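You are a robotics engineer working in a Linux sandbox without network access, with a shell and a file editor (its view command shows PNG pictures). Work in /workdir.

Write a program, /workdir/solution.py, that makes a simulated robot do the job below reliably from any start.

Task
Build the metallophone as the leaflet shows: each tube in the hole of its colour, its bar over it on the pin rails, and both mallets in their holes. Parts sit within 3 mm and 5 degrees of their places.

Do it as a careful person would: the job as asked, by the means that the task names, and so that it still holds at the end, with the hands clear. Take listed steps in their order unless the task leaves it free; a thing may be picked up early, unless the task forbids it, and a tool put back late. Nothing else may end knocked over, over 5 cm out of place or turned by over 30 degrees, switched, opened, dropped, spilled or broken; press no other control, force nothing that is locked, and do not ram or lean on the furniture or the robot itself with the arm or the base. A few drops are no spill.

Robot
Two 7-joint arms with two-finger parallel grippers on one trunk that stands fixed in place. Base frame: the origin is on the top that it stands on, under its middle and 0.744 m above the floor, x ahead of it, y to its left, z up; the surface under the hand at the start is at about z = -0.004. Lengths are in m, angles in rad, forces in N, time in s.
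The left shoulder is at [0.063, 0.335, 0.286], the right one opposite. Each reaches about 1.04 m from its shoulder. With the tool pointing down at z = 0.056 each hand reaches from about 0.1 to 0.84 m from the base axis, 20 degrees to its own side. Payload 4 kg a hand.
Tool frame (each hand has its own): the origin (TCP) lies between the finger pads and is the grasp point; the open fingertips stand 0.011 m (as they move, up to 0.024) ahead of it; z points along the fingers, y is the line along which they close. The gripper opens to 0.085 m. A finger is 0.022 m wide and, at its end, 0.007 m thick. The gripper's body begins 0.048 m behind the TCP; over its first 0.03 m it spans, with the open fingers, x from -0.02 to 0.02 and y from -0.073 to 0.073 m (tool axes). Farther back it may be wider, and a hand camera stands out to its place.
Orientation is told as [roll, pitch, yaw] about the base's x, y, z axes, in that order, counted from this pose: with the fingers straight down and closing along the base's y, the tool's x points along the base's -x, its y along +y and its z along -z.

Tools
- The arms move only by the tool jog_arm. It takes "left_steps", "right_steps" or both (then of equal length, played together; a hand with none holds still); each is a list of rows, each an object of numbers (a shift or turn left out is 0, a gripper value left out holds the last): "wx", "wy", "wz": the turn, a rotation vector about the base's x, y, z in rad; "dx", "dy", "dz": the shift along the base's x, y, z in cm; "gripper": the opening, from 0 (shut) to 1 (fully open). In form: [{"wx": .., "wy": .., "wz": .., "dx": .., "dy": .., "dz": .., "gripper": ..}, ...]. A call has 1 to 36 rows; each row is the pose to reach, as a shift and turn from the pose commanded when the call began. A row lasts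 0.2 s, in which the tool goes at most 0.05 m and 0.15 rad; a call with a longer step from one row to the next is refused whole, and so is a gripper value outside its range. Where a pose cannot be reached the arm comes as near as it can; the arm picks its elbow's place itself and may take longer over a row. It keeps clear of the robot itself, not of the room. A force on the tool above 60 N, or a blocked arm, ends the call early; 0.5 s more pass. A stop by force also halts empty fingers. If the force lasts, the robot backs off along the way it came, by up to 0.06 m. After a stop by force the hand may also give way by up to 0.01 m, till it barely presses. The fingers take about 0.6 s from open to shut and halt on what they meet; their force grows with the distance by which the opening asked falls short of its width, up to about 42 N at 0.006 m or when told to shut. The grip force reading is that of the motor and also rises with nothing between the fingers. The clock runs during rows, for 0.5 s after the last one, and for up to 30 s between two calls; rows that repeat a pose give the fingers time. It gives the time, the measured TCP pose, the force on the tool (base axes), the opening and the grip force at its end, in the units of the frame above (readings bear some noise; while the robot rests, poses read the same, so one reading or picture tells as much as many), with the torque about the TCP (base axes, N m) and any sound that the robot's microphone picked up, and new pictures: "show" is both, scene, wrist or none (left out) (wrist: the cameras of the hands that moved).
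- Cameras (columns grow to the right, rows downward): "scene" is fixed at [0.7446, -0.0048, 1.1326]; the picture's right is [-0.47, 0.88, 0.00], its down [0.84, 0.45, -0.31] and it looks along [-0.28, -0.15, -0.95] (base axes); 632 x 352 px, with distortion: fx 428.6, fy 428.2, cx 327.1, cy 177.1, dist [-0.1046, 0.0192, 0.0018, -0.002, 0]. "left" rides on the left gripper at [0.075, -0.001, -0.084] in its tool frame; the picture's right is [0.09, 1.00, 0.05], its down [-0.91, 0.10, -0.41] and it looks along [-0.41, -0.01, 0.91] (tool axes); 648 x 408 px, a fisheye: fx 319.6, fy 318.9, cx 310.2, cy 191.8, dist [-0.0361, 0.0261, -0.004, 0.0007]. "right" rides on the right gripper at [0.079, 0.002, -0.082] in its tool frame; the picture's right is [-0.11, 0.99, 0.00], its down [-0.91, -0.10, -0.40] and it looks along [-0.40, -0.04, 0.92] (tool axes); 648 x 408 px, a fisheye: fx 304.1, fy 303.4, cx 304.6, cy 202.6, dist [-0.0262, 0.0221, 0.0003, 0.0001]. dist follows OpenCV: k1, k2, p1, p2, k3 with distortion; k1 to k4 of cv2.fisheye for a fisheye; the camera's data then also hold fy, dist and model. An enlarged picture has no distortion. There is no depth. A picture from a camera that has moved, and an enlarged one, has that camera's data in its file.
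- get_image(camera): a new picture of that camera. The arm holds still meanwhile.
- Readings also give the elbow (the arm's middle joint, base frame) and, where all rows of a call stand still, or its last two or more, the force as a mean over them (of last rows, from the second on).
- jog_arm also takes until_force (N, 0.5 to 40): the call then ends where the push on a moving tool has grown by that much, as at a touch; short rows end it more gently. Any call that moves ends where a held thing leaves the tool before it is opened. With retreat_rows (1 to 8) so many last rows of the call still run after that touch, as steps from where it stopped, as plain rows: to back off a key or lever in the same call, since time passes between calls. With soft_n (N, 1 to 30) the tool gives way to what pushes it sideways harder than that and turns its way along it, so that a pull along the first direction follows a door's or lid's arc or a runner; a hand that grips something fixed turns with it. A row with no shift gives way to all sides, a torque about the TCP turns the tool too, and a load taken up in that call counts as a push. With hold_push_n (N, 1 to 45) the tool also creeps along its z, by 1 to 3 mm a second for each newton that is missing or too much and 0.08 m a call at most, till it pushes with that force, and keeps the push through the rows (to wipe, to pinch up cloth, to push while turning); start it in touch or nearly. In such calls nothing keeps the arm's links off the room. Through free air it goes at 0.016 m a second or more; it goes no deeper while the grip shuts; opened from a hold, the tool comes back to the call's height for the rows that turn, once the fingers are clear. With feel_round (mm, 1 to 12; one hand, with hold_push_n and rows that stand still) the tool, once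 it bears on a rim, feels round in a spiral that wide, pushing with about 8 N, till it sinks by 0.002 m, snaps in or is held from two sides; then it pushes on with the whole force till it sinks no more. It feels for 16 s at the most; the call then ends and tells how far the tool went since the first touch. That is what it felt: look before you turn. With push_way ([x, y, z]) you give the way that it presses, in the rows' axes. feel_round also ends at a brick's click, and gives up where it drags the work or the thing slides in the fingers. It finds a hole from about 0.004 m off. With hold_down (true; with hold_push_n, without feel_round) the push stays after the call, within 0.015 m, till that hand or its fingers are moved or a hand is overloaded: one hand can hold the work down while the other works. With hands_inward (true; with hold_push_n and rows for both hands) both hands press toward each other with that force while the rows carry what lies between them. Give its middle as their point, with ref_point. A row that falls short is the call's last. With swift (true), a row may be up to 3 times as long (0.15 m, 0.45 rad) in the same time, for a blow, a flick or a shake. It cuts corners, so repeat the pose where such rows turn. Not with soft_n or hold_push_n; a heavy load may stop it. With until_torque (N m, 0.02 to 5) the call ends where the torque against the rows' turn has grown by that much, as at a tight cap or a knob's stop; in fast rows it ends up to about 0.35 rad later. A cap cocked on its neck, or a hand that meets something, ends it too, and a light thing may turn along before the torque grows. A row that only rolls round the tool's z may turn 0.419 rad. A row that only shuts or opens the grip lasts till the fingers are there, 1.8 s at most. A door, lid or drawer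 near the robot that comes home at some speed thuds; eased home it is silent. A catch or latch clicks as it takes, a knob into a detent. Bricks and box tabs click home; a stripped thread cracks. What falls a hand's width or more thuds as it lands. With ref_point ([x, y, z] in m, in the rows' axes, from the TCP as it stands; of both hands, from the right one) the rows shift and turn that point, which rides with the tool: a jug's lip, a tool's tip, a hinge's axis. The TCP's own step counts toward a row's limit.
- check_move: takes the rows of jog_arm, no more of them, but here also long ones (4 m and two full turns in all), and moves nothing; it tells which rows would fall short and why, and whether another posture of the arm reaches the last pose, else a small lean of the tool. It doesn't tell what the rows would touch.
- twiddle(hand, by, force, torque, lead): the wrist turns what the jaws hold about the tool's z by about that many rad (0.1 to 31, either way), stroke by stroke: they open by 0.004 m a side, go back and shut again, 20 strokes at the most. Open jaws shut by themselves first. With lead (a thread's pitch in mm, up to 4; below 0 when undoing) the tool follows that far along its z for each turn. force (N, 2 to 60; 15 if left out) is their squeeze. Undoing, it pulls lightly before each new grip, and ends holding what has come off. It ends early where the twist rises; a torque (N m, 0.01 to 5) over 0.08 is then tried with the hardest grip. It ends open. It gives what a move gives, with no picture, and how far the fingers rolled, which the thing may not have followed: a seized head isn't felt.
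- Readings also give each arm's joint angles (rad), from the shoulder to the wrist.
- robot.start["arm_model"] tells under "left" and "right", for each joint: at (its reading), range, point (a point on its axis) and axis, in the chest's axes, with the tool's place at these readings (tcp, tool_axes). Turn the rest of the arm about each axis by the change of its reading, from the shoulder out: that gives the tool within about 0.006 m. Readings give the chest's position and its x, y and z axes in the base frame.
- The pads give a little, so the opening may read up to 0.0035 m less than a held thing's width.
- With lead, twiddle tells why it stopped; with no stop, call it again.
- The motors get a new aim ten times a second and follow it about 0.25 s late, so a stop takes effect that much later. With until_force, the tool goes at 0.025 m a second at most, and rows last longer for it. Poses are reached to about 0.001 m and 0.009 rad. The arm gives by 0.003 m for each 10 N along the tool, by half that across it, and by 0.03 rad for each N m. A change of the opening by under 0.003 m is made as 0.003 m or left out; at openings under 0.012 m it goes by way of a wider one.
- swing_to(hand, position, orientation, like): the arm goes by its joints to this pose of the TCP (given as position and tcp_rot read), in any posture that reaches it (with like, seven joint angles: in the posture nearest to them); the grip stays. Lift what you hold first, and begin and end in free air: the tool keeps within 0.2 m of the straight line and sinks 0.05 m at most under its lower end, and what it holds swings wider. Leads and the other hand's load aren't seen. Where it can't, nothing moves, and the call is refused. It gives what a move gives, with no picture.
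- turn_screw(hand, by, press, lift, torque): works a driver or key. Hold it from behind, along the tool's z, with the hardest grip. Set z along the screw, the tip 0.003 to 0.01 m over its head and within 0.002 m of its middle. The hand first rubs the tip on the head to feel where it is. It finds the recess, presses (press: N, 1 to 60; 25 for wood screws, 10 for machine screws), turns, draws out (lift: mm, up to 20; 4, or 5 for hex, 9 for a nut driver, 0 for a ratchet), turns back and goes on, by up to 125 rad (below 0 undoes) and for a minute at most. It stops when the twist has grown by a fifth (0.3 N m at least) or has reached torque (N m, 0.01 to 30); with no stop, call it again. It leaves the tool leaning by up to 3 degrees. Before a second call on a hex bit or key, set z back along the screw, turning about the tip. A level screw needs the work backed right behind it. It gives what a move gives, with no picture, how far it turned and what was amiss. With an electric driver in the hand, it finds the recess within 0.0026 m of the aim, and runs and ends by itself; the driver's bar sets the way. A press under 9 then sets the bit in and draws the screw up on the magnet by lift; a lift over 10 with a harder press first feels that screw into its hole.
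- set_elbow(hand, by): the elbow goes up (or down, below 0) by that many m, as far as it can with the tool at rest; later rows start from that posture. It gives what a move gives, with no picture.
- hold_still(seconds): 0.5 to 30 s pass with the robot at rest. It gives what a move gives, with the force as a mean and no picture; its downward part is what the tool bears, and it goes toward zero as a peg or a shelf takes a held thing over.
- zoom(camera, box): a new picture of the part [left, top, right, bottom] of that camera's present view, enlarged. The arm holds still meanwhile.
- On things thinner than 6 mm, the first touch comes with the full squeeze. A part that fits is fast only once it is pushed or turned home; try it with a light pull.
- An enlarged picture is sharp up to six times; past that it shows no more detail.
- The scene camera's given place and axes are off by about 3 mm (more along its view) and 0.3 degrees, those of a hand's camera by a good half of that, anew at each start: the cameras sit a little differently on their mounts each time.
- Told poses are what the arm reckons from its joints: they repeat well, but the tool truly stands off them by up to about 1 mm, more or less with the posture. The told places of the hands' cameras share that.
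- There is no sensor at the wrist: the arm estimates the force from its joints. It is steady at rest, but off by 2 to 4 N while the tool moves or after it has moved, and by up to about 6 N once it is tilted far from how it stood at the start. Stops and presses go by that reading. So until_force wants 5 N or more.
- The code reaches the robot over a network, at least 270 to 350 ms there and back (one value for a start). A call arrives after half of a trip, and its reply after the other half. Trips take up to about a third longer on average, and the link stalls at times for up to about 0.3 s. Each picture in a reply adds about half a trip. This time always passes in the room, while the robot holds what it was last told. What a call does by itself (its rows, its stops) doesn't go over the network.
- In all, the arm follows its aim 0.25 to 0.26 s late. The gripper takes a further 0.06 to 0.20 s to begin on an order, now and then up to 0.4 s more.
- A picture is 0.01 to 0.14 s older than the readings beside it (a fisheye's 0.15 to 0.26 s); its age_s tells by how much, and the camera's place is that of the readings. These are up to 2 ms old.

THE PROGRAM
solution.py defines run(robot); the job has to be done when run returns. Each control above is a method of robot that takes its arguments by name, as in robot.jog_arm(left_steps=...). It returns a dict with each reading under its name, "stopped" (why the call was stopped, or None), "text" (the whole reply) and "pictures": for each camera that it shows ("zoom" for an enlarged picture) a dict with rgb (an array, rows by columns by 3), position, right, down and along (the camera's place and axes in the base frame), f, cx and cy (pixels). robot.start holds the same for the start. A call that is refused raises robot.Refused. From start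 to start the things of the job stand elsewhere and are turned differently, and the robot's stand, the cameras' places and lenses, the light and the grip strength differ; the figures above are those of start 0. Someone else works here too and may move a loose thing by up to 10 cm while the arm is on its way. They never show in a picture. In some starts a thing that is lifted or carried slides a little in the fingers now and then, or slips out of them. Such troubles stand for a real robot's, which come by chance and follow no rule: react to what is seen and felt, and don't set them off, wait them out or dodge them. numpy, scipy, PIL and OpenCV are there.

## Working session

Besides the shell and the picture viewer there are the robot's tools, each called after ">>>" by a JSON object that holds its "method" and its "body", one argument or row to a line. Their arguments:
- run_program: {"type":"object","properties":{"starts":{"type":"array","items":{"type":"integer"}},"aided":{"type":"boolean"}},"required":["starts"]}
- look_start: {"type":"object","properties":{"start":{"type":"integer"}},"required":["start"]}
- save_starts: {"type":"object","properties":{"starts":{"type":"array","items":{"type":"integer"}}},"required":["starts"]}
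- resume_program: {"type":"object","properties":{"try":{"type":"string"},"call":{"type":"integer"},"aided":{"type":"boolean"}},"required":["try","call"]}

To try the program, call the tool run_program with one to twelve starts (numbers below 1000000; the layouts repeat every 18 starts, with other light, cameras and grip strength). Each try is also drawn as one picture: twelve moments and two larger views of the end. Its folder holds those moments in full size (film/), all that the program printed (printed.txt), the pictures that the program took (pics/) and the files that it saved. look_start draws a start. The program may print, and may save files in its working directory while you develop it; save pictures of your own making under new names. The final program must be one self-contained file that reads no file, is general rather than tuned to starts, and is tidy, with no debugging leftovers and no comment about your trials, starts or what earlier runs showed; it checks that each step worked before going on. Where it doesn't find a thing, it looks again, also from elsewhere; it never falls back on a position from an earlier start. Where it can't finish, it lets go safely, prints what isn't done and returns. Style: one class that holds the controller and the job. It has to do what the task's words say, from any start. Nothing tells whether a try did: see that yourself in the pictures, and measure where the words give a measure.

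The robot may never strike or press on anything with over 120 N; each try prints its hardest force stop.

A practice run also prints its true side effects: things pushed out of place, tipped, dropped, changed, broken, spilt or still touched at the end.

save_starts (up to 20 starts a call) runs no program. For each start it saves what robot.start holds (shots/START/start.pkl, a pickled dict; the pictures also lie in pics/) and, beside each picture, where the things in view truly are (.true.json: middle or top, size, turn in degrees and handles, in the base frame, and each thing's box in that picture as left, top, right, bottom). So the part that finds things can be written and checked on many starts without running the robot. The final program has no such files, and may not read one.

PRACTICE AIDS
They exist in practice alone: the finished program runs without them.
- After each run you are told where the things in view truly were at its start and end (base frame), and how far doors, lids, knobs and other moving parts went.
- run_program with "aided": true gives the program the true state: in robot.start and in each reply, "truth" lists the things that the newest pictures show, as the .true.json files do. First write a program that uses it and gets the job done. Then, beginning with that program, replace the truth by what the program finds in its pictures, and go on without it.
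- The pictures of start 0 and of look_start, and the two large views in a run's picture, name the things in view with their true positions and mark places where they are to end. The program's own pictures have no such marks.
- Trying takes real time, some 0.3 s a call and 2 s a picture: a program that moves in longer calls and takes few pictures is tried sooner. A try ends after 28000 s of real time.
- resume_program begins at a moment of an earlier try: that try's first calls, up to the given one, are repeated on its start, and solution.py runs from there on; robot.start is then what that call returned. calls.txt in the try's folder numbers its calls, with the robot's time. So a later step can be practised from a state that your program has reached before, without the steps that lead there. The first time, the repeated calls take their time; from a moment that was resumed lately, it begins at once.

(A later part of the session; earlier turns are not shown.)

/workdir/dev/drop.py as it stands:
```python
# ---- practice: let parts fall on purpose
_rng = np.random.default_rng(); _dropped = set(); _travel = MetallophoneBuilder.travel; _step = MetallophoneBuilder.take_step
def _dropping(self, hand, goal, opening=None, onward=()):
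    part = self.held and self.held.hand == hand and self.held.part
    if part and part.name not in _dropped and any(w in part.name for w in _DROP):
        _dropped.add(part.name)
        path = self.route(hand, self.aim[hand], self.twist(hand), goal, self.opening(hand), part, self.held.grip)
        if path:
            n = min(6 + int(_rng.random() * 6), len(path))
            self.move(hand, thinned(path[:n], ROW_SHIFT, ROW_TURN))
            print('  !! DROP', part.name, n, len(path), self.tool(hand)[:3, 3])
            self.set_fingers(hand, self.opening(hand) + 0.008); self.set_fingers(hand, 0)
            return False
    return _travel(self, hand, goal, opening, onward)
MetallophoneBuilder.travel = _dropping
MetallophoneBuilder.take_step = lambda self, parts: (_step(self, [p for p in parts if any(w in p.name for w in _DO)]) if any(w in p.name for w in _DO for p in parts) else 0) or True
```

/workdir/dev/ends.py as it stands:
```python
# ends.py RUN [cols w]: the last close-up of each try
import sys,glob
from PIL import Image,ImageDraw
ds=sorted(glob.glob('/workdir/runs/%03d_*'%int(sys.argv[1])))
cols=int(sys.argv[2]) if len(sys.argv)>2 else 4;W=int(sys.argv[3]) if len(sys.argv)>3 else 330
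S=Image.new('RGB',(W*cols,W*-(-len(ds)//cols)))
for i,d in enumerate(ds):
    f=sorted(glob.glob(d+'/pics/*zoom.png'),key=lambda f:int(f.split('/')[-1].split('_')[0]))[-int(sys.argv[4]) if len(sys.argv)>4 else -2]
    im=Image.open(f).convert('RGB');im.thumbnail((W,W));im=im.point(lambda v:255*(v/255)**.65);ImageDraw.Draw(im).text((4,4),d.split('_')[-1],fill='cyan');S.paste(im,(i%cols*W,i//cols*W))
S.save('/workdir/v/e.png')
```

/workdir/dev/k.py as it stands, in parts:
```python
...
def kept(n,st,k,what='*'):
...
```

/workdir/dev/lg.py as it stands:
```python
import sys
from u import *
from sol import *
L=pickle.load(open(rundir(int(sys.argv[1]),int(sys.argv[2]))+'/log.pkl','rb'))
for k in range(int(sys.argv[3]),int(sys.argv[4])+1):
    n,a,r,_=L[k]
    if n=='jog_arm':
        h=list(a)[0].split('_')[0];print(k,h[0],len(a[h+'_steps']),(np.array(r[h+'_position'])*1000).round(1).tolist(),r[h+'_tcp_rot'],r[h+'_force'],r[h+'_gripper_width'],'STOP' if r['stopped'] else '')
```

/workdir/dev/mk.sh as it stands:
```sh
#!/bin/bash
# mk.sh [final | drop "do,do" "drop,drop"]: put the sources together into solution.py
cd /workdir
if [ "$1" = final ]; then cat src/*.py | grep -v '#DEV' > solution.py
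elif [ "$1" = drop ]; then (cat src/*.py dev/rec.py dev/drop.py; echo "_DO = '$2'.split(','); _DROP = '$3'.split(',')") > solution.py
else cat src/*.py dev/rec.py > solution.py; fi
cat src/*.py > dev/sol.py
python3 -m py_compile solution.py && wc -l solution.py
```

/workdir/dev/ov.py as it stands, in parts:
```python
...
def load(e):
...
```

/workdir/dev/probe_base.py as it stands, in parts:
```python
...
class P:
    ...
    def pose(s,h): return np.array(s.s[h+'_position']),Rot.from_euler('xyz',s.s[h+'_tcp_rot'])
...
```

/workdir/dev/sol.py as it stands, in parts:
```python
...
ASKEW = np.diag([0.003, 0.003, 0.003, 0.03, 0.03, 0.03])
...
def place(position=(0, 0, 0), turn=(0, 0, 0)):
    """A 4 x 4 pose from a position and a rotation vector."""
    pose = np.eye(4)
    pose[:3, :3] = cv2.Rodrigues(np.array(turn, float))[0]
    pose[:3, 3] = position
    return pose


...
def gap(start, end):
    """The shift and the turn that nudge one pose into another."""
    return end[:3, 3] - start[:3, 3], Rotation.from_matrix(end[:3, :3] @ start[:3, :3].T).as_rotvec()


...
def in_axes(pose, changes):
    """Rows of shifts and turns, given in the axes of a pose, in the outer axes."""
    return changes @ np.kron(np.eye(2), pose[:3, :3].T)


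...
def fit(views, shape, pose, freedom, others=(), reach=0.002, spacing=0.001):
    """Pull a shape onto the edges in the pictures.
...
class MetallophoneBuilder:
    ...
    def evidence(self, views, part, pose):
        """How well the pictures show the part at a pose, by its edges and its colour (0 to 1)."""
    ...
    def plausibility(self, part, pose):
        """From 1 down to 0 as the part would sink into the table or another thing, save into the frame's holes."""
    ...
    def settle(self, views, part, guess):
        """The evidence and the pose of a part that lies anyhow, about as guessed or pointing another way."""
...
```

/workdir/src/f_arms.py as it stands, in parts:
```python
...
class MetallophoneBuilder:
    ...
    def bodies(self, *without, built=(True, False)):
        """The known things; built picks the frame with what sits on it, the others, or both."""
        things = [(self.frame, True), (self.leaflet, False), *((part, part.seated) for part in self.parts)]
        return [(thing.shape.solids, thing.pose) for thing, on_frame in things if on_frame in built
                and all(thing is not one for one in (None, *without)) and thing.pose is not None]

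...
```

```bash
cd /workdir/dev; cp -r ../src ../src_028; ./mk.sh drop "tube,rail,bar,mallet" "mallet"
```

```text
1984 solution.py
```

>>> {"method": "run_program", "body": {
  "starts": [164,165,168,174,175,176]
}}

```text
start 164: the program ran to its end; ended at 2070 s after 1069 calls; force stops 0; side effects: none; picture: runs/028_start164/film.png
truly, at the start (base frame, m): red resonator tube middle [0.33, -0.065, 0.037], turned 74.0 degrees; red tone bar middle [0.562, -0.075, 0.011], turned -2.0 degrees; orange resonator tube middle [0.27, 0.593, 0.032], turned 92.0 degrees; orange tone bar middle [0.512, 0.661, 0.011], turned 177.0 degrees; yellow resonator tube middle [0.328, -0.128, 0.028], turned 51.0 degrees; yellow tone bar middle [0.507, -0.068, 0.011], turned -10.0 degrees; green resonator tube middle [0.135, 0.625, 0.026], turned 133.0 degrees; green tone bar middle [0.345, 0.605, 0.011], turned 15.0 degrees; teal resonator tube middle [0.179, 0.424, 0.023], turned 65.0 degrees; teal tone bar middle [0.456, 0.642, 0.011], turned 4.0 degrees; blue resonator tube middle [0.311, 0.012, 0.02], turned 64.0 degrees; blue tone bar middle [0.627, -0.082, 0.011], turned 2.0 degrees; purple resonator tube middle [0.189, 0.524, 0.017], turned 110.0 degrees; purple tone bar middle [0.394, 0.622, 0.011], turned -172.0 degrees; pink resonator tube middle [0.359, -0.195, 0.016], turned 71.0 degrees; pink tone bar middle [0.445, -0.058, 0.011], turned -174.0 degrees
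truly, at the end (base frame, m): red resonator tube middle [0.403, 0.115, 0.065], turned 121.0 degrees; red tone bar middle [0.402, 0.115, 0.118], turned 100.0 degrees; orange tone bar middle [0.395, 0.151, 0.118], turned 100.0 degrees; yellow tone bar middle [0.39, 0.188, 0.118], turned 100.0 degrees; green tone bar middle [0.383, 0.225, 0.118], turned 100.0 degrees; teal tone bar middle [0.377, 0.261, 0.118], turned 100.0 degrees; blue resonator tube middle [0.37, 0.298, 0.082], turned 111.0 degrees; blue tone bar middle [0.37, 0.298, 0.118], turned 101.0 degrees; purple resonator tube middle [0.363, 0.335, 0.085], turned 24.0 degrees; purple tone bar middle [0.364, 0.334, 0.118], turned 100.0 degrees; pink resonator tube middle [0.357, 0.372, 0.086], turned 113.0 degrees; pink tone bar middle [0.357, 0.371, 0.118], turned 100.0 degrees; pin rail middle [0.339, 0.236, 0.113], turned 97.0 degrees; hard mallet middle [0.411, 0.425, 0.111], turned 159.0 degrees; pin rail middle [0.42, 0.25, 0.113], turned 103.0 degrees; hard mallet middle [0.289, 0.404, 0.111], turned 122.0 degrees

start 165: the program ran to its end; ended at 1812 s after 1032 calls; force stops 0; side effects: none; picture: runs/028_start165/film.png
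truly, at the start (base frame, m): red resonator tube middle [0.25, 0.364, 0.033], turned 80.0 degrees; red tone bar middle [0.603, 0.461, 0.008], turned -47.0 degrees; orange resonator tube middle [0.338, -0.091, 0.029], turned 50.0 degrees; orange tone bar middle [0.464, -0.163, 0.008], turned -8.0 degrees; yellow resonator tube middle [0.34, -0.248, 0.025], turned 93.0 degrees; yellow tone bar middle [0.481, 0.563, 0.008], turned -34.0 degrees; green resonator tube middle [0.312, -0.129, 0.023], turned 115.0 degrees; green tone bar middle [0.522, 0.529, 0.008], turned -28.0 degrees; teal resonator tube middle [0.342, -0.182, 0.02], turned 84.0 degrees; teal tone bar middle [0.574, -0.173, 0.008], turned 179.0 degrees; blue resonator tube middle [0.312, 0.354, 0.017], turned 89.0 degrees; blue tone bar middle [0.517, -0.163, 0.008], turned 171.0 degrees; purple resonator tube middle [0.368, 0.489, 0.014], turned 93.0 degrees; purple tone bar middle [0.559, 0.494, 0.008], turned -34.0 degrees; pink resonator tube middle [0.275, 0.539, 0.013], turned 76.0 degrees; pink tone bar middle [0.415, -0.16, 0.008], turned -14.0 degrees
truly, at the end (base frame, m): red resonator tube middle [0.405, 0.042, 0.06], turned 54.0 degrees; red tone bar middle [0.405, 0.042, 0.111], turned 84.0 degrees; orange tone bar middle [0.409, 0.077, 0.111], turned 84.0 degrees; yellow tone bar middle [0.414, 0.112, 0.111], turned 84.0 degrees; green resonator tube middle [0.416, 0.147, 0.07], turned 150.0 degrees; green tone bar middle [0.417, 0.147, 0.111], turned 84.0 degrees; teal resonator tube middle [0.42, 0.183, 0.073], turned 133.0 degrees; teal tone bar middle [0.42, 0.183, 0.111], turned 84.0 degrees; blue resonator tube middle [0.424, 0.218, 0.076], turned 150.0 degrees; blue tone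 bar middle [0.424, 0.218, 0.111], turned 84.0 degrees; purple resonator tube middle [0.427, 0.254, 0.079], turned 46.0 degrees; purple tone bar middle [0.428, 0.253, 0.111], turned 83.0 degrees; pink resonator tube middle [0.431, 0.289, 0.08], turned 60.0 degrees; pink tone bar middle [0.432, 0.289, 0.111], turned 84.0 degrees; pin rail middle [0.458, 0.161, 0.106], turned 87.0 degrees; hard mallet middle [0.494, 0.325, 0.104], turned 50.0 degrees

start 168: the program ran to its end; ended at 3050 s after 1482 calls; force stops 0; side effects: none; picture: runs/028_start168/film.png
truly, at the start (base frame, m): red resonator tube middle [0.59, -0.448, 0.03], turned 176.0 degrees; red tone bar middle [0.221, 0.108, 0.006], turned -139.0 degrees; orange resonator tube middle [0.698, -0.488, 0.026], turned 138.0 degrees; orange tone bar middle [0.336, 0.216, 0.006], turned -144.0 degrees; yellow resonator tube middle [0.085, 0.03, 0.022], turned -180.0 degrees; yellow tone bar middle [0.719, -0.338, 0.006], turned -164.0 degrees; green resonator tube middle [0.485, -0.383, 0.02], turned 135.0 degrees; green tone bar middle [0.815, -0.29, 0.006], turned 25.0 degrees; teal resonator tube middle [0.121, -0.058, 0.017], turned 132.0 degrees; teal tone bar middle [0.302, 0.181, 0.006], turned -141.0 degrees; blue resonator tube middle [0.073, 0.147, 0.014], turned 154.0 degrees; blue tone bar middle [0.767, -0.314, 0.006], turned -158.0 degrees; purple resonator tube middle [0.643, -0.262, 0.011], turned 150.0 degrees; purple tone bar middle [0.262, 0.142, 0.006], turned 32.0 degrees; pink resonator tube middle [0.215, -0.016, 0.01], turned 139.0 degrees; pink tone bar middle [0.672, -0.368, 0.006], turned -167.0 degrees
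truly, at the end (base frame, m): red resonator tube middle [0.543, -0.221, 0.057], turned -130.0 degrees; red tone bar middle [0.543, -0.221, 0.109], turned 139.0 degrees; orange resonator tube middle [0.517, -0.197, 0.062], turned -162.0 degrees; orange tone bar middle [0.517, -0.197, 0.109], turned 139.0 degrees; yellow resonator tube middle [0.489, -0.173, 0.066], turned 108.0 degrees; yellow tone bar middle [0.489, -0.174, 0.109], turned 139.0 degrees; green tone bar middle [0.462, -0.151, 0.109], turned 139.0 degrees; teal tone bar middle [0.435, -0.128, 0.109], turned 139.0 degrees; blue resonator tube middle [0.407, -0.104, 0.074], turned 80.0 degrees; blue tone bar middle [0.408, -0.104, 0.109], turned 139.0 degrees; purple resonator tube middle [0.38, -0.08, 0.076], turned 179.0 degrees; purple tone bar middle [0.381, -0.081, 0.109], turned 139.0 degrees; pink resonator tube middle [0.353, -0.057, 0.077], turned 173.0 degrees; pink tone bar middle [0.353, -0.057, 0.109], turned 139.0 degrees; pin rail middle [0.474, -0.109, 0.104], turned 142.0 degrees; hard mallet middle [0.39, -0.207, -0.002], turned 65.0 degrees

start 174: the program ran to its end; ended at 2033 s after 1121 calls; force stops 0; side effects: wg mallet0 was dropped, not set down; picture: runs/028_start174/film.png
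truly, at the start (base frame, m): red resonator tube middle [0.096, 0.008, 0.034], turned 151.0 degrees; red tone bar middle [0.211, 0.054, 0.009], turned -126.0 degrees; orange resonator tube middle [0.174, -0.117, 0.03], turned 124.0 degrees; orange tone bar middle [0.719, -0.329, 0.009], turned 60.0 degrees; yellow resonator tube middle [0.113, -0.123, 0.026], turned 162.0 degrees; yellow tone bar middle [0.294, 0.199, 0.009], turned -131.0 degrees; green resonator tube middle [0.224, -0.173, 0.024], turned 142.0 degrees; green tone bar middle [0.747, -0.283, 0.009], turned 67.0 degrees; teal resonator tube middle [0.467, -0.367, 0.021], turned 128.0 degrees; teal tone bar middle [0.776, -0.238, 0.009], turned 63.0 degrees; blue resonator tube middle [0.496, -0.435, 0.018], turned 150.0 degrees; blue tone bar middle [0.687, -0.384, 0.009], turned -112.0 degrees; purple resonator tube middle [0.593, -0.37, 0.015], turned 89.0 degrees; purple tone bar middle [0.238, 0.102, 0.009], turned 52.0 degrees; pink resonator tube middle [0.58, -0.475, 0.014], turned 107.0 degrees; pink tone bar middle [0.265, 0.154, 0.009], turned 50.0 degrees
truly, at the end (base frame, m): red resonator tube middle [0.544, -0.218, 0.061], turned 76.0 degrees; red tone bar middle [0.542, -0.219, 0.112], turned 165.0 degrees; orange resonator tube middle [0.509, -0.209, 0.065], turned 77.0 degrees; orange tone bar middle [0.508, -0.21, 0.112], turned 165.0 degrees; yellow resonator tube middle [0.475, -0.2, 0.069], turned -73.0 degrees; yellow tone bar middle [0.474, -0.2, 0.112], turned 165.0 degrees; green resonator tube middle [0.44, -0.191, 0.071], turned -165.0 degrees; green tone bar middle [0.44, -0.191, 0.112], turned 165.0 degrees; teal resonator tube middle [0.406, -0.182, 0.074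], turned -103.0 degrees; teal tone bar middle [0.406, -0.181, 0.112], turned 164.0 degrees; blue resonator tube middle [0.372, -0.172, 0.077], turned -76.0 degrees; blue tone bar middle [0.372, -0.171, 0.112], turned 164.0 degrees; purple resonator tube middle [0.338, -0.162, 0.08], turned -135.0 degrees; purple tone bar middle [0.337, -0.162, 0.112], turned 165.0 degrees; pink resonator tube middle [0.304, -0.153, 0.081], turned 105.0 degrees; pink tone bar middle [0.302, -0.152, 0.112], turned 164.0 degrees

start 175: the program ran to its end; ended at 1460 s after 789 calls; force stops 0; side effects: none; picture: runs/028_start175/film.png
truly, at the start (base frame, m): red resonator tube middle [0.649, -0.363, 0.036], turned 130.0 degrees; red tone bar middle [0.705, -0.473, 0.011], turned -145.0 degrees; orange resonator tube middle [0.24, 0.026, 0.031], turned 157.0 degrees; orange tone bar middle [0.266, 0.088, 0.011], turned 28.0 degrees; yellow resonator tube middle [0.523, -0.419, 0.028], turned 123.0 degrees; yellow tone bar middle [0.805, -0.41, 0.011], turned 28.0 degrees; green resonator tube middle [0.188, 0.185, 0.026], turned 103.0 degrees; green tone bar middle [0.393, 0.195, 0.011], turned -140.0 degrees; teal resonator tube middle [0.572, -0.512, 0.023], turned 175.0 degrees; teal tone bar middle [0.356, 0.159, 0.011], turned -136.0 degrees; blue resonator tube middle [0.158, 0.017, 0.02], turned 118.0 degrees; blue tone bar middle [0.757, -0.441, 0.011], turned -150.0 degrees; purple resonator tube middle [0.276, -0.049, 0.017], turned 123.0 degrees; purple tone bar middle [0.31, 0.123, 0.011], turned -137.0 degrees; pink resonator tube middle [0.587, -0.589, 0.016], turned 129.0 degrees; pink tone bar middle [0.658, -0.506, 0.011], turned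 24.0 degrees
truly, at the end (base frame, m): red resonator tube middle [0.512, -0.313, 0.062], turned 133.0 degrees; red tone bar middle [0.513, -0.313, 0.112], turned 124.0 degrees; orange resonator tube middle [0.493, -0.284, 0.066], turned 95.0 degrees; orange tone bar middle [0.492, -0.284, 0.112], turned 124.0 degrees; yellow resonator tube middle [0.473, -0.255, 0.07], turned 139.0 degrees; yellow tone bar middle [0.473, -0.255, 0.112], turned 124.0 degrees; green resonator tube middle [0.453, -0.227, 0.072], turned 25.0 degrees; green tone bar middle [0.454, -0.226, 0.112], turned 125.0 degrees; teal resonator tube middle [0.433, -0.198, 0.075], turned -142.0 degrees; teal tone bar middle [0.434, -0.198, 0.112], turned 124.0 degrees; blue resonator tube middle [0.413, -0.169, 0.078], turned 61.0 degrees; blue tone bar middle [0.414, -0.169, 0.112], turned 125.0 degrees; purple resonator tube middle [0.394, -0.14, 0.081], turned 136.0 degrees; purple tone bar middle [0.394, -0.14, 0.112], turned 124.0 degrees; pink resonator tube middle [0.374, -0.111, 0.082], turned -169.0 degrees; pink tone bar middle [0.374, -0.111, 0.112], turned 125.0 degrees

start 176: the program ran to its end; ended at 1774 s after 981 calls; force stops 0; side effects: none; picture: runs/028_start176/film.png
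truly, at the start (base frame, m): red resonator tube middle [0.592, -0.381, 0.035], turned 130.0 degrees; red tone bar middle [0.728, -0.227, 0.009], turned 40.0 degrees; orange resonator tube middle [0.151, -0.057, 0.03], turned 134.0 degrees; orange tone bar middle [0.76, -0.189, 0.009], turned 36.0 degrees; yellow resonator tube middle [0.551, -0.36, 0.026], turned 116.0 degrees; yellow tone bar middle [0.256, 0.258, 0.009], turned 48.0 degrees; green resonator tube middle [0.185, -0.126, 0.024], turned 145.0 degrees; green tone bar middle [0.155, 0.135, 0.009], turned 55.0 degrees; teal resonator tube middle [0.093, 0.053, 0.021], turned 126.0 degrees; teal tone bar middle [0.805, -0.152, 0.009], turned -142.0 degrees; blue resonator tube middle [0.806, -0.358, 0.018], turned 96.0 degrees; blue tone bar middle [0.194, 0.181, 0.009], turned 52.0 degrees; purple resonator tube middle [0.682, -0.387, 0.015], turned 170.0 degrees; purple tone bar middle [0.226, 0.223, 0.009], turned 53.0 degrees; pink resonator tube middle [0.021, 0.081, 0.014], turned 123.0 degrees; pink tone bar middle [0.686, -0.269, 0.009], turned 31.0 degrees
truly, at the end (base frame, m): red resonator tube middle [0.504, -0.246, 0.063], turned 125.0 degrees; red tone bar middle [0.505, -0.246, 0.116], turned 125.0 degrees; orange resonator tube middle [0.483, -0.216, 0.067], turned 57.0 degrees; orange tone bar middle [0.484, -0.216, 0.116], turned 125.0 degrees; yellow resonator tube middle [0.462, -0.186, 0.071], turned 129.0 degrees; yellow tone bar middle [0.463, -0.186, 0.116], turned 125.0 degrees; green resonator tube middle [0.441, -0.156, 0.073], turned 94.0 degrees; green tone bar middle [0.441, -0.156, 0.116], turned 125.0 degrees; teal resonator tube middle [0.42, -0.125, 0.076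], turned -28.0 degrees; teal tone bar middle [0.42, -0.126, 0.116], turned 125.0 degrees; blue resonator tube middle [0.398, -0.094, 0.079], turned 47.0 degrees; blue tone bar middle [0.399, -0.095, 0.116], turned 125.0 degrees; purple resonator tube middle [0.377, -0.064, 0.082], turned -114.0 degrees; purple tone bar middle [0.378, -0.064, 0.116], turned 125.0 degrees; pink resonator tube middle [0.356, -0.034, 0.083], turned 96.0 degrees; pink tone bar middle [0.357, -0.034, 0.116], turned 125.0 degrees
```

```bash
cd /workdir; dev/mk.sh; for d in runs/028_*; do echo "== ${d##*_}"; awk '/mallet (left|right) /{p=1} p||/^[a-z]+ [a-z]+: /' $d/printed.txt | grep -vE '^   (miss|sink|entered|frame|held|closed|maybe|judge|!! follow|found \[|pick|lean)|mishap at|thud|slipped out|^ *$' | sed 's/array//g' | cut -c1-110 | head -42; done
```

```text
1967 solution.py
== start164
second mallet left 948.7 505 (0, 0.025, -1.0)
  !! DROP second mallet 6 37 [0.2254 0.2587 0.3471]
   found second mallet 0.63 (([0.2286, 0.2561, 0.1897]), ([-0.0286,  0.0375,  0.9989]))
   examine 0.75 [0.6, 0.2, 0.4] [-15, 10, 15]
second mallet left 1080.6 574 (0, 0.025, -1.0)
first mallet left 1145.2 617 (0, 0.025, -0.98)
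  !! DROP first mallet 11 37 [0.2506 0.326  0.3481]
   found first mallet 0.35 (([-0.0839,  0.0054,  0.0081]), ([ 0.0746,  0.0311, -0.9967]))
   examine 0.00 [10.6, -1.9, -0.1] [-1530, -1608, 778]
first mallet: what was taken for it is something else
   found first mallet 0.39 (([ 0.1025, -0.293 ,  0.0075]), ([ 0.2503,  0.0083, -0.9681]))
   examine 0.27 [1.3, 0.2, -0.0] [9, -15, -106]
first mallet: what was taken for it is something else
   found first mallet 0.45 (([0.3187, 0.2915, 0.1526]), ([0.2424, 0.9256, 0.2907]))
   examine 0.55 [-1.3, -0.1, 1.5] [-329, 154, 1915]
first mallet left 1539.1 810 (0, 0.025, -0.7)
  !! stopped 833 stopped in row 4 (left hand): the force on the tool changed by as much as was asked; the comm
  !! stopped 835 stopped in row 4 (left hand): the force on the tool changed by as much as was asked; the comm
  !! stopped 848 stopped in row 3 (left hand): the force on the tool changed by as much as was asked; the comm
  !! stopped 849 stopped in row 4 (left hand): the force on the tool changed by as much as was asked; the comm
  !! stopped 850 stopped in row 4 (left hand): the force on the tool changed by as much as was asked; the comm
first mallet: it does not sit in its place
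   found first mallet 0.67 (([0.184 , 0.4539, 0.0056]), ([0.0388, 0.9973, 0.0619]))
   examine 0.54 [-2.8, 1.0, -0.3] [43, 11, 24]
first mallet left 1767.3 925 (18, 0.007, -0.95)
   examine 0.57 [2.3, -1.0, 0.4] [-11, 47, -7]
first mallet left 1850.7 948 (0, 0.007, -0.89)
   examine 0.81 [0.3, 0.4, 0.3] [-1, -1, 12]
first mallet left 1977.6 1013 (0, 0.025, -1.0)
The metallophone is built.
real 2579 cpu 593 calls 1070
== start165
pink bar: it has turned in the fingers
pink bar: it cannot be seated as it is held
pink bar: it cannot be seated as it is held
pink bar: it cannot be seated as it is held
pink bar: it cannot be seated as it is held
pink bar: it cannot be seated as it is held
pink bar: there is no place to set it down
pink bar: there is no place to set it down
pink bar: there is no place to set it down
pink bar: there is no place to set it down
pink bar: there is no place to set it down
pink bar: there is no place to set it down
pink bar: there is no place to set it down
pink bar: there is no place to set it down
pink bar: there is no place to set it down
pink bar: there is no place to set it down
pink bar: there is no place to set it down
pink bar: there is no place to set it down
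pink bar: there is no place to set it down
pink bar: there is no place to set it down
pink bar: there is no place to set it down
pink bar: there is no place to set it down
pink bar: there is no place to set it down
pink bar: there is no place to set it down
pink bar: there is no place to set it down
pink bar: there is no place to set it down
first mallet left 1192.6 632 (0, 0.023, -1.0)
  !! DROP first mallet 9 40 [0.2331 0.2121 0.3324]
   found first mallet 0.73 (([0.3222, 0.3659, 0.0033]), ([0.1262, 0.9913, 0.0372]))
   examine 0.60 [0.8, 0.4, 0.6] [-9, -6, 11]
first mallet left 1336.2 703 (0, 0.023, -0.7)
second mallet left 1407.7 748 (0, 0.023, -1.0)
  !! DROP second mallet 7 29 [0.2314 0.2703 0.3331]
   found second mallet 0.64 (([0.1641, 0.4486, 0.0038]), ([0.0199, 0.9991, 0.0383]))
   examine 0.66 [1.4, -2.0, 0.3] [-24, 54, -9]
second mallet left 1543.5 820 (0, 0.023, -0.7)
  !! stopped 851 stopped in row 2 (left hand): the force on the tool changed by as much as was asked; the comm
second mallet: it did not go in
  !! stopped 888 stopped in row 2 (left hand): the force on the tool changed by as much as was asked; the comm
second mallet: it did not go in
  !! stopped 925 stopped in row 2 (left hand): the force on the tool changed by as much as was asked; the comm
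second mallet: it did not go in
== start168
teal tube: it is no longer where it was seen
first mallet right 1476.3 705 (0, 0.024, -1.0)
  !! DROP first mallet 9 25 [ 0.2956 -0.1746  0.3329]
   found first mallet 0.48 (([ 0.4695, -0.2404,  0.0029]), ([-0.0142,  0.9955, -0.094 ]))
   examine 0.00 [-0.9, 1.1, -0.1] [2, -5, 12]
first mallet: what was taken for it is something else
   found first mallet 0.41 (([ 0.4707, -0.2413,  0.0009]), ([0.2538, 0.9663, 0.0425]))
   examine 0.37 [-0.2, 0.4, -0.7] [-208, 88, 4]
first mallet: what was taken for it is something else
   found first mallet 0.34 (([ 0.4695, -0.2404,  0.0033]), ([ 0.1978,  0.9634, -0.1808]))
   examine 0.00 [0.0, 0.0, 0.0] [0, 0, 0]
first mallet: what was taken for it is something else
   found first mallet 0.35 (([ 0.1116, -0.2852,  0.0048]), ([-0.0232, -0.0306, -0.9993]))
   examine 0.19 [0.7, -6.8, 2.5] [142, 74, 355]
first mallet: what was taken for it is something else
   found first mallet 0.33 (([ 0.097 , -0.3713,  0.004 ]), ([-0.0204,  0.141 , -0.9898]))
   examine 0.20 [4.2, 0.8, -2.2] [385, -1136, -68]
first mallet: what was taken for it is something else
second mallet left 2119.3 1024 (0, 0.024, -1.0)
  !! DROP second mallet 7 13 [ 0.2526 -0.1313  0.3032]
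   found first mallet 0.68 (([0.1637, 0.0419, 0.0011]), ([0.054 , 0.9973, 0.0491]))
   found second mallet 0.52 (([ 0.4707, -0.2418,  0.0018]), ([0.2632, 0.9635, 0.049 ]))
   examine 0.48 [0.8, 0.4, -1.2] [147, -58, 26]
second mallet None 2278.9 1101 None
second mallet: neither hand can take it
   found second mallet 0.49 (([ 0.4697, -0.2406,  0.0041]), ([ 0.0664,  0.9862, -0.1513]))
   examine 0.00 [0.0, 0.0, 0.0] [0, 0, 0]
second mallet: what was taken for it is something else
   found second mallet 0.4 (([ 0.4699, -0.2394,  0.0011]), ([ 0.0245,  0.9945, -0.1017]))
   examine 0.00 [0.0, 0.0, 0.0] [0, 0, 0]
second mallet: what was taken for it is something else
   found second mallet 0.31 (([ 0.4696, -0.2403,  0.0029]), ([ 0.0276,  0.9898, -0.1399]))
   examine 0.00 [-0.4, 0.7, 0.0] [0, -1, 6]
second mallet: what was taken for it is something else
   found second mallet 0.36 (([ 0.1116, -0.2846,  0.0049]), ([-0.0248, -0.0247, -0.9994]))
   examine 0.00 [-26.0, -1.8, -1.3] [-50, -159, 168]
second mallet: what was taken for it is something else
   examine 0.57 [0.7, -0.3, -0.4] [24, -88, -2]
first mallet right 2823.3 1358 (0, 0.007, -0.83)
first mallet: it does not sit in its place
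   examine 0.61 [0.0, -0.3, 0.0] [-16, -9, -66]
first mallet left 2940.5 1422 (0, 0.024, -1.0)
== start174
first mallet right 915.0 504 (0, 0.024, -1.0)
  !! DROP first mallet 9 24 [ 0.3292 -0.2028  0.3334]
   found first mallet 0.7 (([ 0.2279, -0.1383,  0.0038]), ([0.0996, 0.9935, 0.0554]))
   examine 0.55 [1.2, -0.7, 1.0] [190, -132, -18]
first mallet left 1050.4 574 (0, 0.007, -0.83)
first mallet: it does not sit in its place
   examine 0.79 [-0.1, 0.0, -0.1] [1, 0, 1]
first mallet left 1179.7 645 (0, 0.024, -1.0)
  !! stopped 653 stopped in row 2 (left hand): the force on the tool changed by as much as was asked; the comm
  !! stopped 654 stopped in row 1 (left hand): the force on the tool changed by as much as was asked; the comm
  !! stopped 655 stopped in row 2 (left hand): the force on the tool changed by as much as was asked; the comm
first mallet: it does not show clearly in the fingers
first mallet: it does not show clearly in the fingers
first mallet: the frame is no longer where it was seen
first mallet: it did not go in
second mallet right 1339.0 774 (0, 0.024, -1.0)
  !! DROP second mallet 10 37 [ 0.3619 -0.2567  0.3657]
   found second mallet 0.35 (([ 0.1098, -0.2884,  0.007 ]), ([-0.0829, -0.0375, -0.9958]))
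   examine 0.11 [2.5, 4.3, 0.1] [-140, -83, -438]
second mallet: what was taken for it is something else
   found second mallet 0.34 (([ 0.104 , -0.3667,  0.0071]), ([ 0.1534, -0.0013, -0.9882]))
   examine 0.23 [1.4, -0.5, 0.2] [-1007, -1416, 1215]
second mallet: what was taken for it is something else
   found second mallet 0.3 (([ 0.2985, -0.238 ,  0.1153]), ([-0.0744,  0.9972,  0.0067]))
   examine 0.10 [-0.6, 7.7, 2.3] [-43, -78, -27]
second mallet: what was taken for it is something else
   found second mallet 0.3 None
second mallet: it is nowhere to be seen
   found second mallet 0.31 (([0.0227, 0.2848, 0.0054]), ([-0.2247,  0.9246, -0.3077]))
   examine 0.12 [-2.1, -0.9, -0.0] [-132, 20, -9]
second mallet: what was taken for it is something else
The metallophone is built.
real 2685 cpu 723 calls 1122
== start175
first rail: it has turned in the fingers
second mallet left 852.0 474 (0, 0.023, -1.0)
  !! DROP second mallet 7 27 [ 0.2331 -0.2064  0.3315]
   found second mallet 0.68 (([ 0.1131, -0.0297,  0.0084]), ([-0.003 ,  0.9998, -0.0174]))
   examine 0.55 [-0.3, 0.1, 1.0] [36, 72, -81]
second mallet right 1008.2 548 (0, 0.007, -0.67)
   !! check right hand would fall short: row 19 (row 19: the arm would meet the robot's body; short by 0.009 m
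second mallet: the arm could not get there
   examine 0.56 [-0.2, 0.2, -1.6] [6, -13, 0]
second mallet right 1038.2 560 (0, 0.007, -0.8)
second mallet: it does not sit in its place
   examine 0.82 [0.0, -0.0, -0.1] [1, -2, 14]
second mallet right 1140.8 618 (0, 0.023, -1.0)
first mallet left 1197.7 658 (0, 0.023, -1.0)
  !! DROP first mallet 9 17 [ 0.2765 -0.1989  0.3011]
   found first mallet 0.67 (([ 0.1946, -0.1351,  0.0078]), ([-0.0835,  0.9961,  0.0283]))
   examine 0.55 [0.0, -0.0, 0.6] [-113, 123, 5]
first mallet right 1353.6 733 (0, 0.023, -0.92)
The metallophone is built.
real 1804 cpu 302 calls 790
== start176
first mallet right 858.0 479 (0, 0.024, -1.0)
  !! DROP first mallet 7 41 [ 0.3041 -0.2337  0.3708]
   found first mallet 0.73 (([ 0.3054, -0.228 ,  0.1896]), ([-0.04  , -0.0378,  0.9985]))
   examine 0.67 [-0.5, 0.0, 0.7] [5, -40, -110]
first mallet left 986.2 549 (0, 0.024, -1.0)
second mallet right 1049.5 590 (0, 0.024, -1.0)
  !! DROP second mallet 11 32 [ 0.2818 -0.1626  0.376 ]
   found second mallet 0.64 (([ 0.1403, -0.1485,  0.0056]), ([0.1398, 0.9884, 0.059 ]))
   examine 0.60 [0.4, 1.2, -0.2] [216, 78, 0]
second mallet left 1200.2 664 (14, 0.024, -1.0)
  !! stopped 675 stopped in row 23 (left hand): the held thing left the tool; the commanded pose is now the me
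   found second mallet 0.67 (([ 0.232 , -0.0901,  0.006 ]), ([-0.0601,  0.9948, -0.0826]))
   examine 0.53 [0.6, -0.3, -1.5] [-24, 154, -69]
second mallet right 1400.4 741 (0, 0.007, -0.8)
second mallet: it did not go in
second mallet: it does not sit in its place
   examine 0.82 [0.1, 0.0, -0.3] [0, 0, 1]
second mallet left 1563.5 851 (0, 0.024, -1.0)
   examine 0.81 [-0.7, 0.4, 0.5] [5, 1, 0]
first mallet left 1681.4 924 (0, 0.024, -1.0)
The metallophone is built.
real 2088 cpu 354 calls 982
```

```bash
cd /workdir; awk '/^pink bar (left|right) /{p=1} /^first mallet/{p=0} p' runs/028_start165/printed.txt | grep -v 'no place\|mishap at' | cut -c1-150 | head -50; grep -n 'mishap at' runs/028_start165/printed.txt | head -2;  tail -4 runs/028_start165/printed.txt | cut -c1-150; tail -4 runs/028_start168/printed.txt | cut -c1-150; tail -22 runs/028_start174/printed.txt | cut -c1-150; cd dev; python3 ends.py 28 6 320
```

```text
pink bar left 849.7 466 (0, 0.027, -1.0)
   pick 0.88 [1.8, -0.1, -0.1] [0, 0, 8]
   closed -0.23 [-0.6, -0.2, 0.5] [2, -6, 3]
  !! stopped 473 stopped in row 6 (left hand): the held thing left the tool; the commanded pose is now the measured one
  !! 473 heard: thud
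pink bar: it slipped out of the fingers
   !! follow 0.70 [-0.7, -0.4, 0.0] [0, 0, -2]
   maybe 0.72 [0.75, 0.67] 0 [ 0.414 -0.163  0.007] 1.0
   maybe 0.09 [0.05, 0.29] 0 [ 0.439 -0.081  0.031] 0.79
   maybe 0.17 [0.16, 0.19] 0 [ 0.401 -0.226  0.011] 1.0
   maybe 0.15 [0.11, 0.29] 0 [0.177 0.172 0.005] 0.72
   found pink bar 0.72 (array([ 0.4143, -0.1625,  0.0072]), array([ 0.0016, -0.0244,  0.9997]))
   examine 0.68 [-0.0, 1.5, 0.7] [-29, -106, 1]
   judge pink bar off 485.7 0.68 z -102.2 tilt 0.134
pink bar left 972.5 535 (0, 0.027, -0.99)
   pick 0.85 [3.0, 0.9, -1.6] [0, 4, 1]
   closed 0.37 [-0.1, 0.3, 0.3] [-1, 2, 3]
   held 0.90 [1.7, -0.7, -0.6] [-120, -6, 3]
   frame 0.81 [0.5, 0.3, 0.2] [-1, 1, 1]
pink bar: it has turned in the fingers
pink bar: it cannot be seated as it is held
pink bar: it cannot be seated as it is held
pink bar: it cannot be seated as it is held
pink bar: it cannot be seated as it is held
pink bar: it cannot be seated as it is held
  !! stopped 550 stopped in row 12 (left hand): the force on the tool changed by as much as was asked; the commanded pose now lies on the row's line, 
   frame 0.49 [-0.4, -0.6, 0.1] [1, 0, -2]
   judge teal bar off 0.9 0.68 z -0.2 tilt 0.004
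   judge blue bar off 0.6 0.80 z -0.4 tilt 0.002
   judge purple bar off 0.4 0.81 z -0.5 tilt 0.014
   !! follow 0.64 [-0.0, -0.1, 0.0] [0, 0, 1]
   maybe 0.24 [0.21, 0.29] 0 [0.189 0.177 0.01 ] 0.7
   maybe 0.00 [0.0, 0.19] 0 [ 0.636 -0.118  0.014] 0.99
   maybe 0.20 [0.21, 0.18] 0 [0.67  0.159 0.005] 0.6
   maybe 0.21 [0.22, 0.18] 0 [0.662 0.083 0.005] 0.6
   maybe 0.11 [0.07, 0.32] 0 [0.182 0.16  0.01 ] 0.84
   maybe 0.19 [0.2, 0.18] 0 [0.667 0.133 0.005] 0.6
   maybe 0.00 [0.0, 0.3] 0 [0.225 0.147 0.022] 0.68
   maybe 0.21 [0.23, 0.19] 0 [0.659 0.056 0.005] 0.59
   maybe 0.81 [0.81, 0.83] 0 [0.431 0.288 0.11 ] 1.0
   maybe 0.81 [0.8, 0.83] 0 [0.432 0.289 0.11 ] 1.0
   maybe 0.30 [0.18, 0.82] 0 [0.464 0.285 0.11 ] 1.0
   maybe 0.11 [0.3, 0.02] 0 [0.429 0.252 0.114] 0.97
   found pink bar 0.81 (array([0.4311, 0.2884, 0.1099]), array([-0.0003, -0.0086,  1.    ]))
   examine 0.89 [0.6, 0.6, -0.0] [-20, 2, 0]
   judge pink bar off 0.9 0.89 z -0.0 tilt 0.011
   frame 0.66 [0.3, 0.4, -0.4] [1, 2, 1]
   judge teal bar off 0.5 0.65 z 0.1 tilt 0.014
   judge blue bar off 0.3 0.77 z 0.1 tilt 0.013
   judge purple bar off 0.7 0.79 z 0.0 tilt 0.021
356:  !! mishap at 474
371:  !! mishap at 550
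   judge second mallet off 0.8 0.83 z 0.5 tilt 0.003
The metallophone is built.
real 2296 cpu 466 calls 1033
                                                                                                                                                      
   judge first mallet off 0.8 0.80 z 0.8 tilt 0.007
The metallophone is built.
real 4237 cpu 1758 calls 1483
                                                                                                                                                      
   maybe 0.14 [0.17, 0.32] 0 [ 0.26  -0.192  0.109] 0.0
   maybe 0.17 [0.31, 0.41] 0 [ 0.282 -0.236  0.097] -1.0
   maybe 0.22 [0.3, 0.37] 0 [ 0.311 -0.237  0.125] -0.99
   maybe 0.31 [0.27, 0.4] 1 [ 0.298 -0.238  0.115] 0.01
   maybe 0.25 [0.23, 0.76] 0 [ 0.121 -0.284  0.018] -0.99
   maybe 0.20 [0.32, 0.75] 0 [0.072 0.28  0.02 ] -0.98
   maybe 0.36 [0.26, 0.71] 1 [ 0.106 -0.366  0.009] -0.6
   maybe 0.25 [0.06, 0.7] 0 [-0.018 -0.025  0.034] -1.0
   maybe 0.00 [0.0, 0.15] 0 [ 0.246 -0.1    0.175] 1.0
   found second mallet 0.31 (array([0.0227, 0.2848, 0.0054]), array([-0.2247,  0.9246, -0.3077]))
   examine 0.12 [-2.1, -0.9, -0.0] [-132, 20, -9]
second mallet: what was taken for it is something else
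  !! mishap at 1091
   frame 0.64 [1.0, -0.6, 0.3] [-2, -1, 1]
   judge first mallet off 0.6 0.77 z 0.4 tilt 0.017
   frame 0.66 [-0.1, 0.1, -0.0] [1, 1, 0]
   judge first mallet off 0.6 0.79 z 0.5 tilt 0.016
   frame 0.66 [0.1, 0.2, -0.3] [1, 0, 0]
   judge first mallet off 0.7 0.78 z 0.6 tilt 0.016
The metallophone is built.
real 2685 cpu 723 calls 1122
                                                                                                                                                      
```

View /workdir/v/e.png

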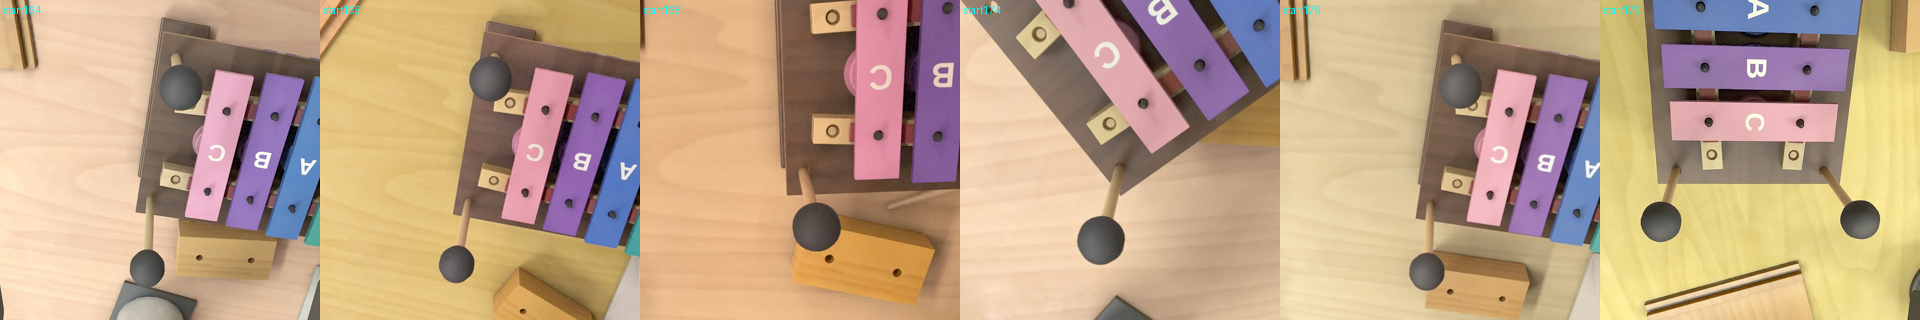

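```bash
cd /workdir; awk '/^first mallet left 1050/{p=1} /^second mallet right/{p=0} p' runs/028_start174/printed.txt | grep -v 'miss \|mishap at' | cut -c1-110 | head -48; cd dev; python3 lg.py 28 174 645 658 | cut -c1-130
```

```text
first mallet left 1050.4 574 (0, 0.007, -0.83)
   pick 0.80 [2.1, 2.1, 0.4] [1, 11, 3]
   closed -0.05 [-0.1, 0.0, 0.1] [-4, -4, 0]
   lean scene 6 1.38 0.09 [3, 8, 10, 5]
   leaned 0.00 [0.0, 0.0, 0.0] [-1, -5, -1]
   held 0.80 [-0.2, 1.2, 0.2] [4, 0, 5]
   frame 0.81 [1.3, -0.3, 0.9] [2, 2, 0]
   held 0.67 [0.0, 0.0, 0.0] [0, 0, 0]
   frame 0.79 [0.2, -0.0, 0.3] [0, 0, 0]
   sink 7.0 lag 0.6 force -0.1
   sink 11.0 lag -0.3 force -0.8
   held 0.60 [0.3, 0.1, 0.3] [0, -2, 0]
   entered [[0.5, 0.0, -8.3]]
   sink 23.5 lag 0.0 force 0.2
   sink 36.0 lag 0.4 force -0.5
   sink 48.5 lag 0.2 force -0.6
   sink 61.0 lag 0.4 force -0.9
   sink 73.5 lag -0.1 force 0.9
   sink 86.0 lag 0.4 force -0.6
   frame 0.90 [0.7, 2.5, -0.5] [-1, -2, 7]
   judge first mallet off 0.4 0.22 z 1.3 tilt 0.014
   frame 0.58 [1.0, -0.2, -0.9] [0, -1, -24]
   judge first mallet off 7.0 0.00 z 2.6 tilt 0.036
   judge first mallet off 0.6 0.78 z 0.3 tilt 0.095
first mallet: it does not sit in its place
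   examine 0.79 [-0.1, 0.0, -0.1] [1, 0, 1]
   judge first mallet off 0.8 0.79 z 0.2 tilt 0.094
first mallet left 1179.7 645 (0, 0.024, -1.0)
   pick 0.76 [0.3, 0.9, 0.5] [4, 3, -1]
   closed -0.63 [-0.1, 0.0, 0.7] [-2, -3, 4]
  !! stopped 653 stopped in row 2 (left hand): the force on the tool changed by as much as was asked; the comm
  !! stopped 654 stopped in row 1 (left hand): the force on the tool changed by as much as was asked; the comm
  !! stopped 655 stopped in row 2 (left hand): the force on the tool changed by as much as was asked; the comm
   lean left -85 0.6 0.23 [-81, -93, -19, -62]
   leaned 0.00 [-0.5, 0.0, 5.5] [105, -78, 14]
   held 0.14 [0.4, 0.4, -0.0] [2, -2, 0]
first mallet: it does not show clearly in the fingers
   lean left 112 0.69 0.28 [45, 90, 112, 111]
   leaned 0.00 [-0.1, -0.1, 0.5] [61, 105, 19]
   held 0.31 [-0.0, -0.5, -0.7] [-3, 0, 0]
first mallet: it does not show clearly in the fingers
   lean left 0 1.71 0.44 [1, 3, -2, -1]
   leaned 0.00 [-0.0, -0.1, 0.5] [8, -1, 0]
   held 0.59 [0.9, 0.7, -2.3] [1, -4, -1]
   frame 0.02 [1.1, 0.6, 0.0] [0, 1, -1]
   !! follow 0.58 [-54.6, -22.7, -0.3] [0, 0, 413]
first mallet: the frame is no longer where it was seen
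   lean left 2 1.77 0.27 [2, 1, 3, 4]
646 r 15 [392.4, -533.4, 399.9] [0.002, 0.004, 0.744] [0.6, 0.2, 1.9] 0.0848 
649 l 21 [385.8, -0.6, 245.1] [0.002, -0.007, -1.832] [-0.2, -0.1, -0.1] 0.034 
651 l 2 [386.7, -0.6, 204.9] [0.0, 0.002, -1.831] [1.1, 0.1, 1.4] 0.034 
652 l 1 [387.0, -0.3, 206.4] [0.0, 0.002, -1.831] [1.5, -0.9, 3.7] 0.0229 
653 l 11 [386.7, 0.0, 206.7] [0.0, 0.004, -1.831] [1.5, 0.3, 1.6] 0.0229 STOP
654 l 11 [386.5, -0.0, 207.1] [0.0, 0.002, -1.831] [1.6, -1.2, 0.8] 0.0229 STOP
655 l 11 [386.3, 0.1, 207.6] [0.0, 0.002, -1.833] [0.8, 0.2, -0.1] 0.0229 STOP
657 l 8 [307.3, -106.0, 305.4] [-0.01, 0.094, -2.032] [-1.7, 0.0, -4.9] 0.0225 
```

```bash
cd /workdir/dev; cat > t74.py <<'E'
# bars: evidence of the free fit against the fit without roll
from k import *
import os
for f in sorted(glob.glob('/workdir/runs/02[1-8]*/keep_*_examine.pkl')):
    label=pickle.load(open(f,'rb'))[0]
    if 'bar' not in label: continue
    d=f.split('/')[-2];n,st,k=int(d[:3]),int(d.split('start')[1]),int(f.split('keep_')[1][:4])
    try: b,views=kept(n,st,k,'examine')
    except Exception as e: print(f,e);continue
    p=b.P[label[8:]];s,pose=b.settle(views,p,p.pose)
    flat=fit(views,p.shape,pose@place(turn=(-np.arcsin(pose[2,1]),0,0)),in_axes(pose,ASKEW*[1,1,1,0.1,1,1]),b.bodies(p))
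    print(n,st,k,p.name,'roll %.2f pitch %.2f ev %.2f | flat %.2f x %.2f'%(pose[2,1],pose[2,0],s,b.evidence(views,p,flat),b.plausibility(p,flat)),(gap(pose,flat)[0]*1000).round(1),'z %.1f'%((flat[2,3]-b.table)*1000))
E
python3 t74.py; python3 lg.py 28 174 612 626 | cut -c1-120 | tail -6
```

```text
21 60 216 red bar roll -0.04 pitch -0.00 ev 0.77 | flat 0.77 x 1.00 [ 0.   0.  -0.1] z 118.0
21 60 309 yellow bar roll 0.04 pitch -0.00 ev 0.73 | flat 0.72 x 1.00 [-0.1 -0.   0.3] z 16.6
21 60 377 yellow bar roll 0.03 pitch 0.00 ev 0.74 | flat 0.74 x 1.00 [-0.1 -0.   0.3] z 15.1
21 60 469 teal bar roll -0.06 pitch 0.00 ev 0.83 | flat 0.83 x 1.00 [ 0.   0.  -0.1] z 14.9
21 60 844 pink bar roll 0.22 pitch -0.07 ev 0.73 | flat 0.70 x 1.00 [ 0.   0.1 -0. ] z 9.6
21 64 190 red bar roll 0.05 pitch -0.00 ev 0.75 | flat 0.75 x 1.00 [-0.   0.  -0.1] z 15.2
21 64 288 yellow bar roll 0.06 pitch 0.00 ev 0.84 | flat 0.85 x 1.00 [ 0.   0.  -0.1] z 14.9
21 64 382 teal bar roll -0.04 pitch 0.00 ev 0.83 | flat 0.83 x 1.00 [-0.  0. -0.] z 14.5
21 64 475 blue bar roll 0.07 pitch -0.00 ev 0.83 | flat 0.84 x 1.00 [ 0.2 -0.  -0.6] z 3.9
26 125 513 blue bar roll -0.03 pitch 0.00 ev 0.73 | flat 0.74 x 1.00 [ 0.4  0.1 -0.6] z 15.3
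26 125 583 blue bar roll -0.58 pitch -0.01 ev 0.80 | flat 0.31 x 1.00 [ 0.1  0.2 -1. ] z 9.9
26 125 645 blue bar roll -0.57 pitch 0.01 ev 0.75 | flat 0.30 x 1.00 [ 0.  -0.  -0.4] z 10.7
26 125 708 blue bar roll -0.58 pitch 0.01 ev 0.59 | flat 0.24 x 1.00 [ 1.4 -0.4 -1.8] z 13.9
26 125 770 blue bar roll -0.57 pitch 0.02 ev 0.59 | flat 0.23 x 1.00 [ 1.4 -0.4 -1.9] z 13.1
26 125 797 pink bar roll 0.01 pitch -0.00 ev 0.76 | flat 0.77 x 1.00 [-0.   0.   0.1] z 16.0
27 151 504 blue bar roll -0.01 pitch -0.00 ev 0.74 | flat 0.75 x 1.00 [ 0.  0. -0.] z 16.2
28 165 535 pink bar roll -0.13 pitch -0.00 ev 0.68 | flat 0.69 x 1.00 [ 0.  -0.  -0.2] z 14.9
28 165 623 pink bar roll 0.01 pitch -0.00 ev 0.89 | flat 0.89 x 1.00 [-0.   0.1  0.2] z 117.3
617 l 4 [366.4, -26.6, 168.0] [0.007, 0.949, -2.356] [-2.3, 1.5, 1.0] 0.0063 
618 l 7 [366.3, -26.1, 156.0] [0.009, 0.949, -2.354] [-1.5, 3.1, -0.5] 0.0063 
619 l 1 [366.3, -26.0, 156.1] [0.009, 0.948, -2.354] [-1.2, 3.1, -0.3] 0.012 
620 l 4 [366.5, -26.2, 185.8] [0.009, 0.948, -2.354] [-1.2, 1.8, 0.5] 0.012 
623 l 26 [392.7, 533.7, 400.0] [0.003, 0.002, -0.297] [0.3, 0.6, 1.0] 0.012 
626 r 15 [369.7, -66.7, 359.9] [-0.002, -0.002, 1.922] [0.7, -0.6, 2.2] 0.0848 
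```

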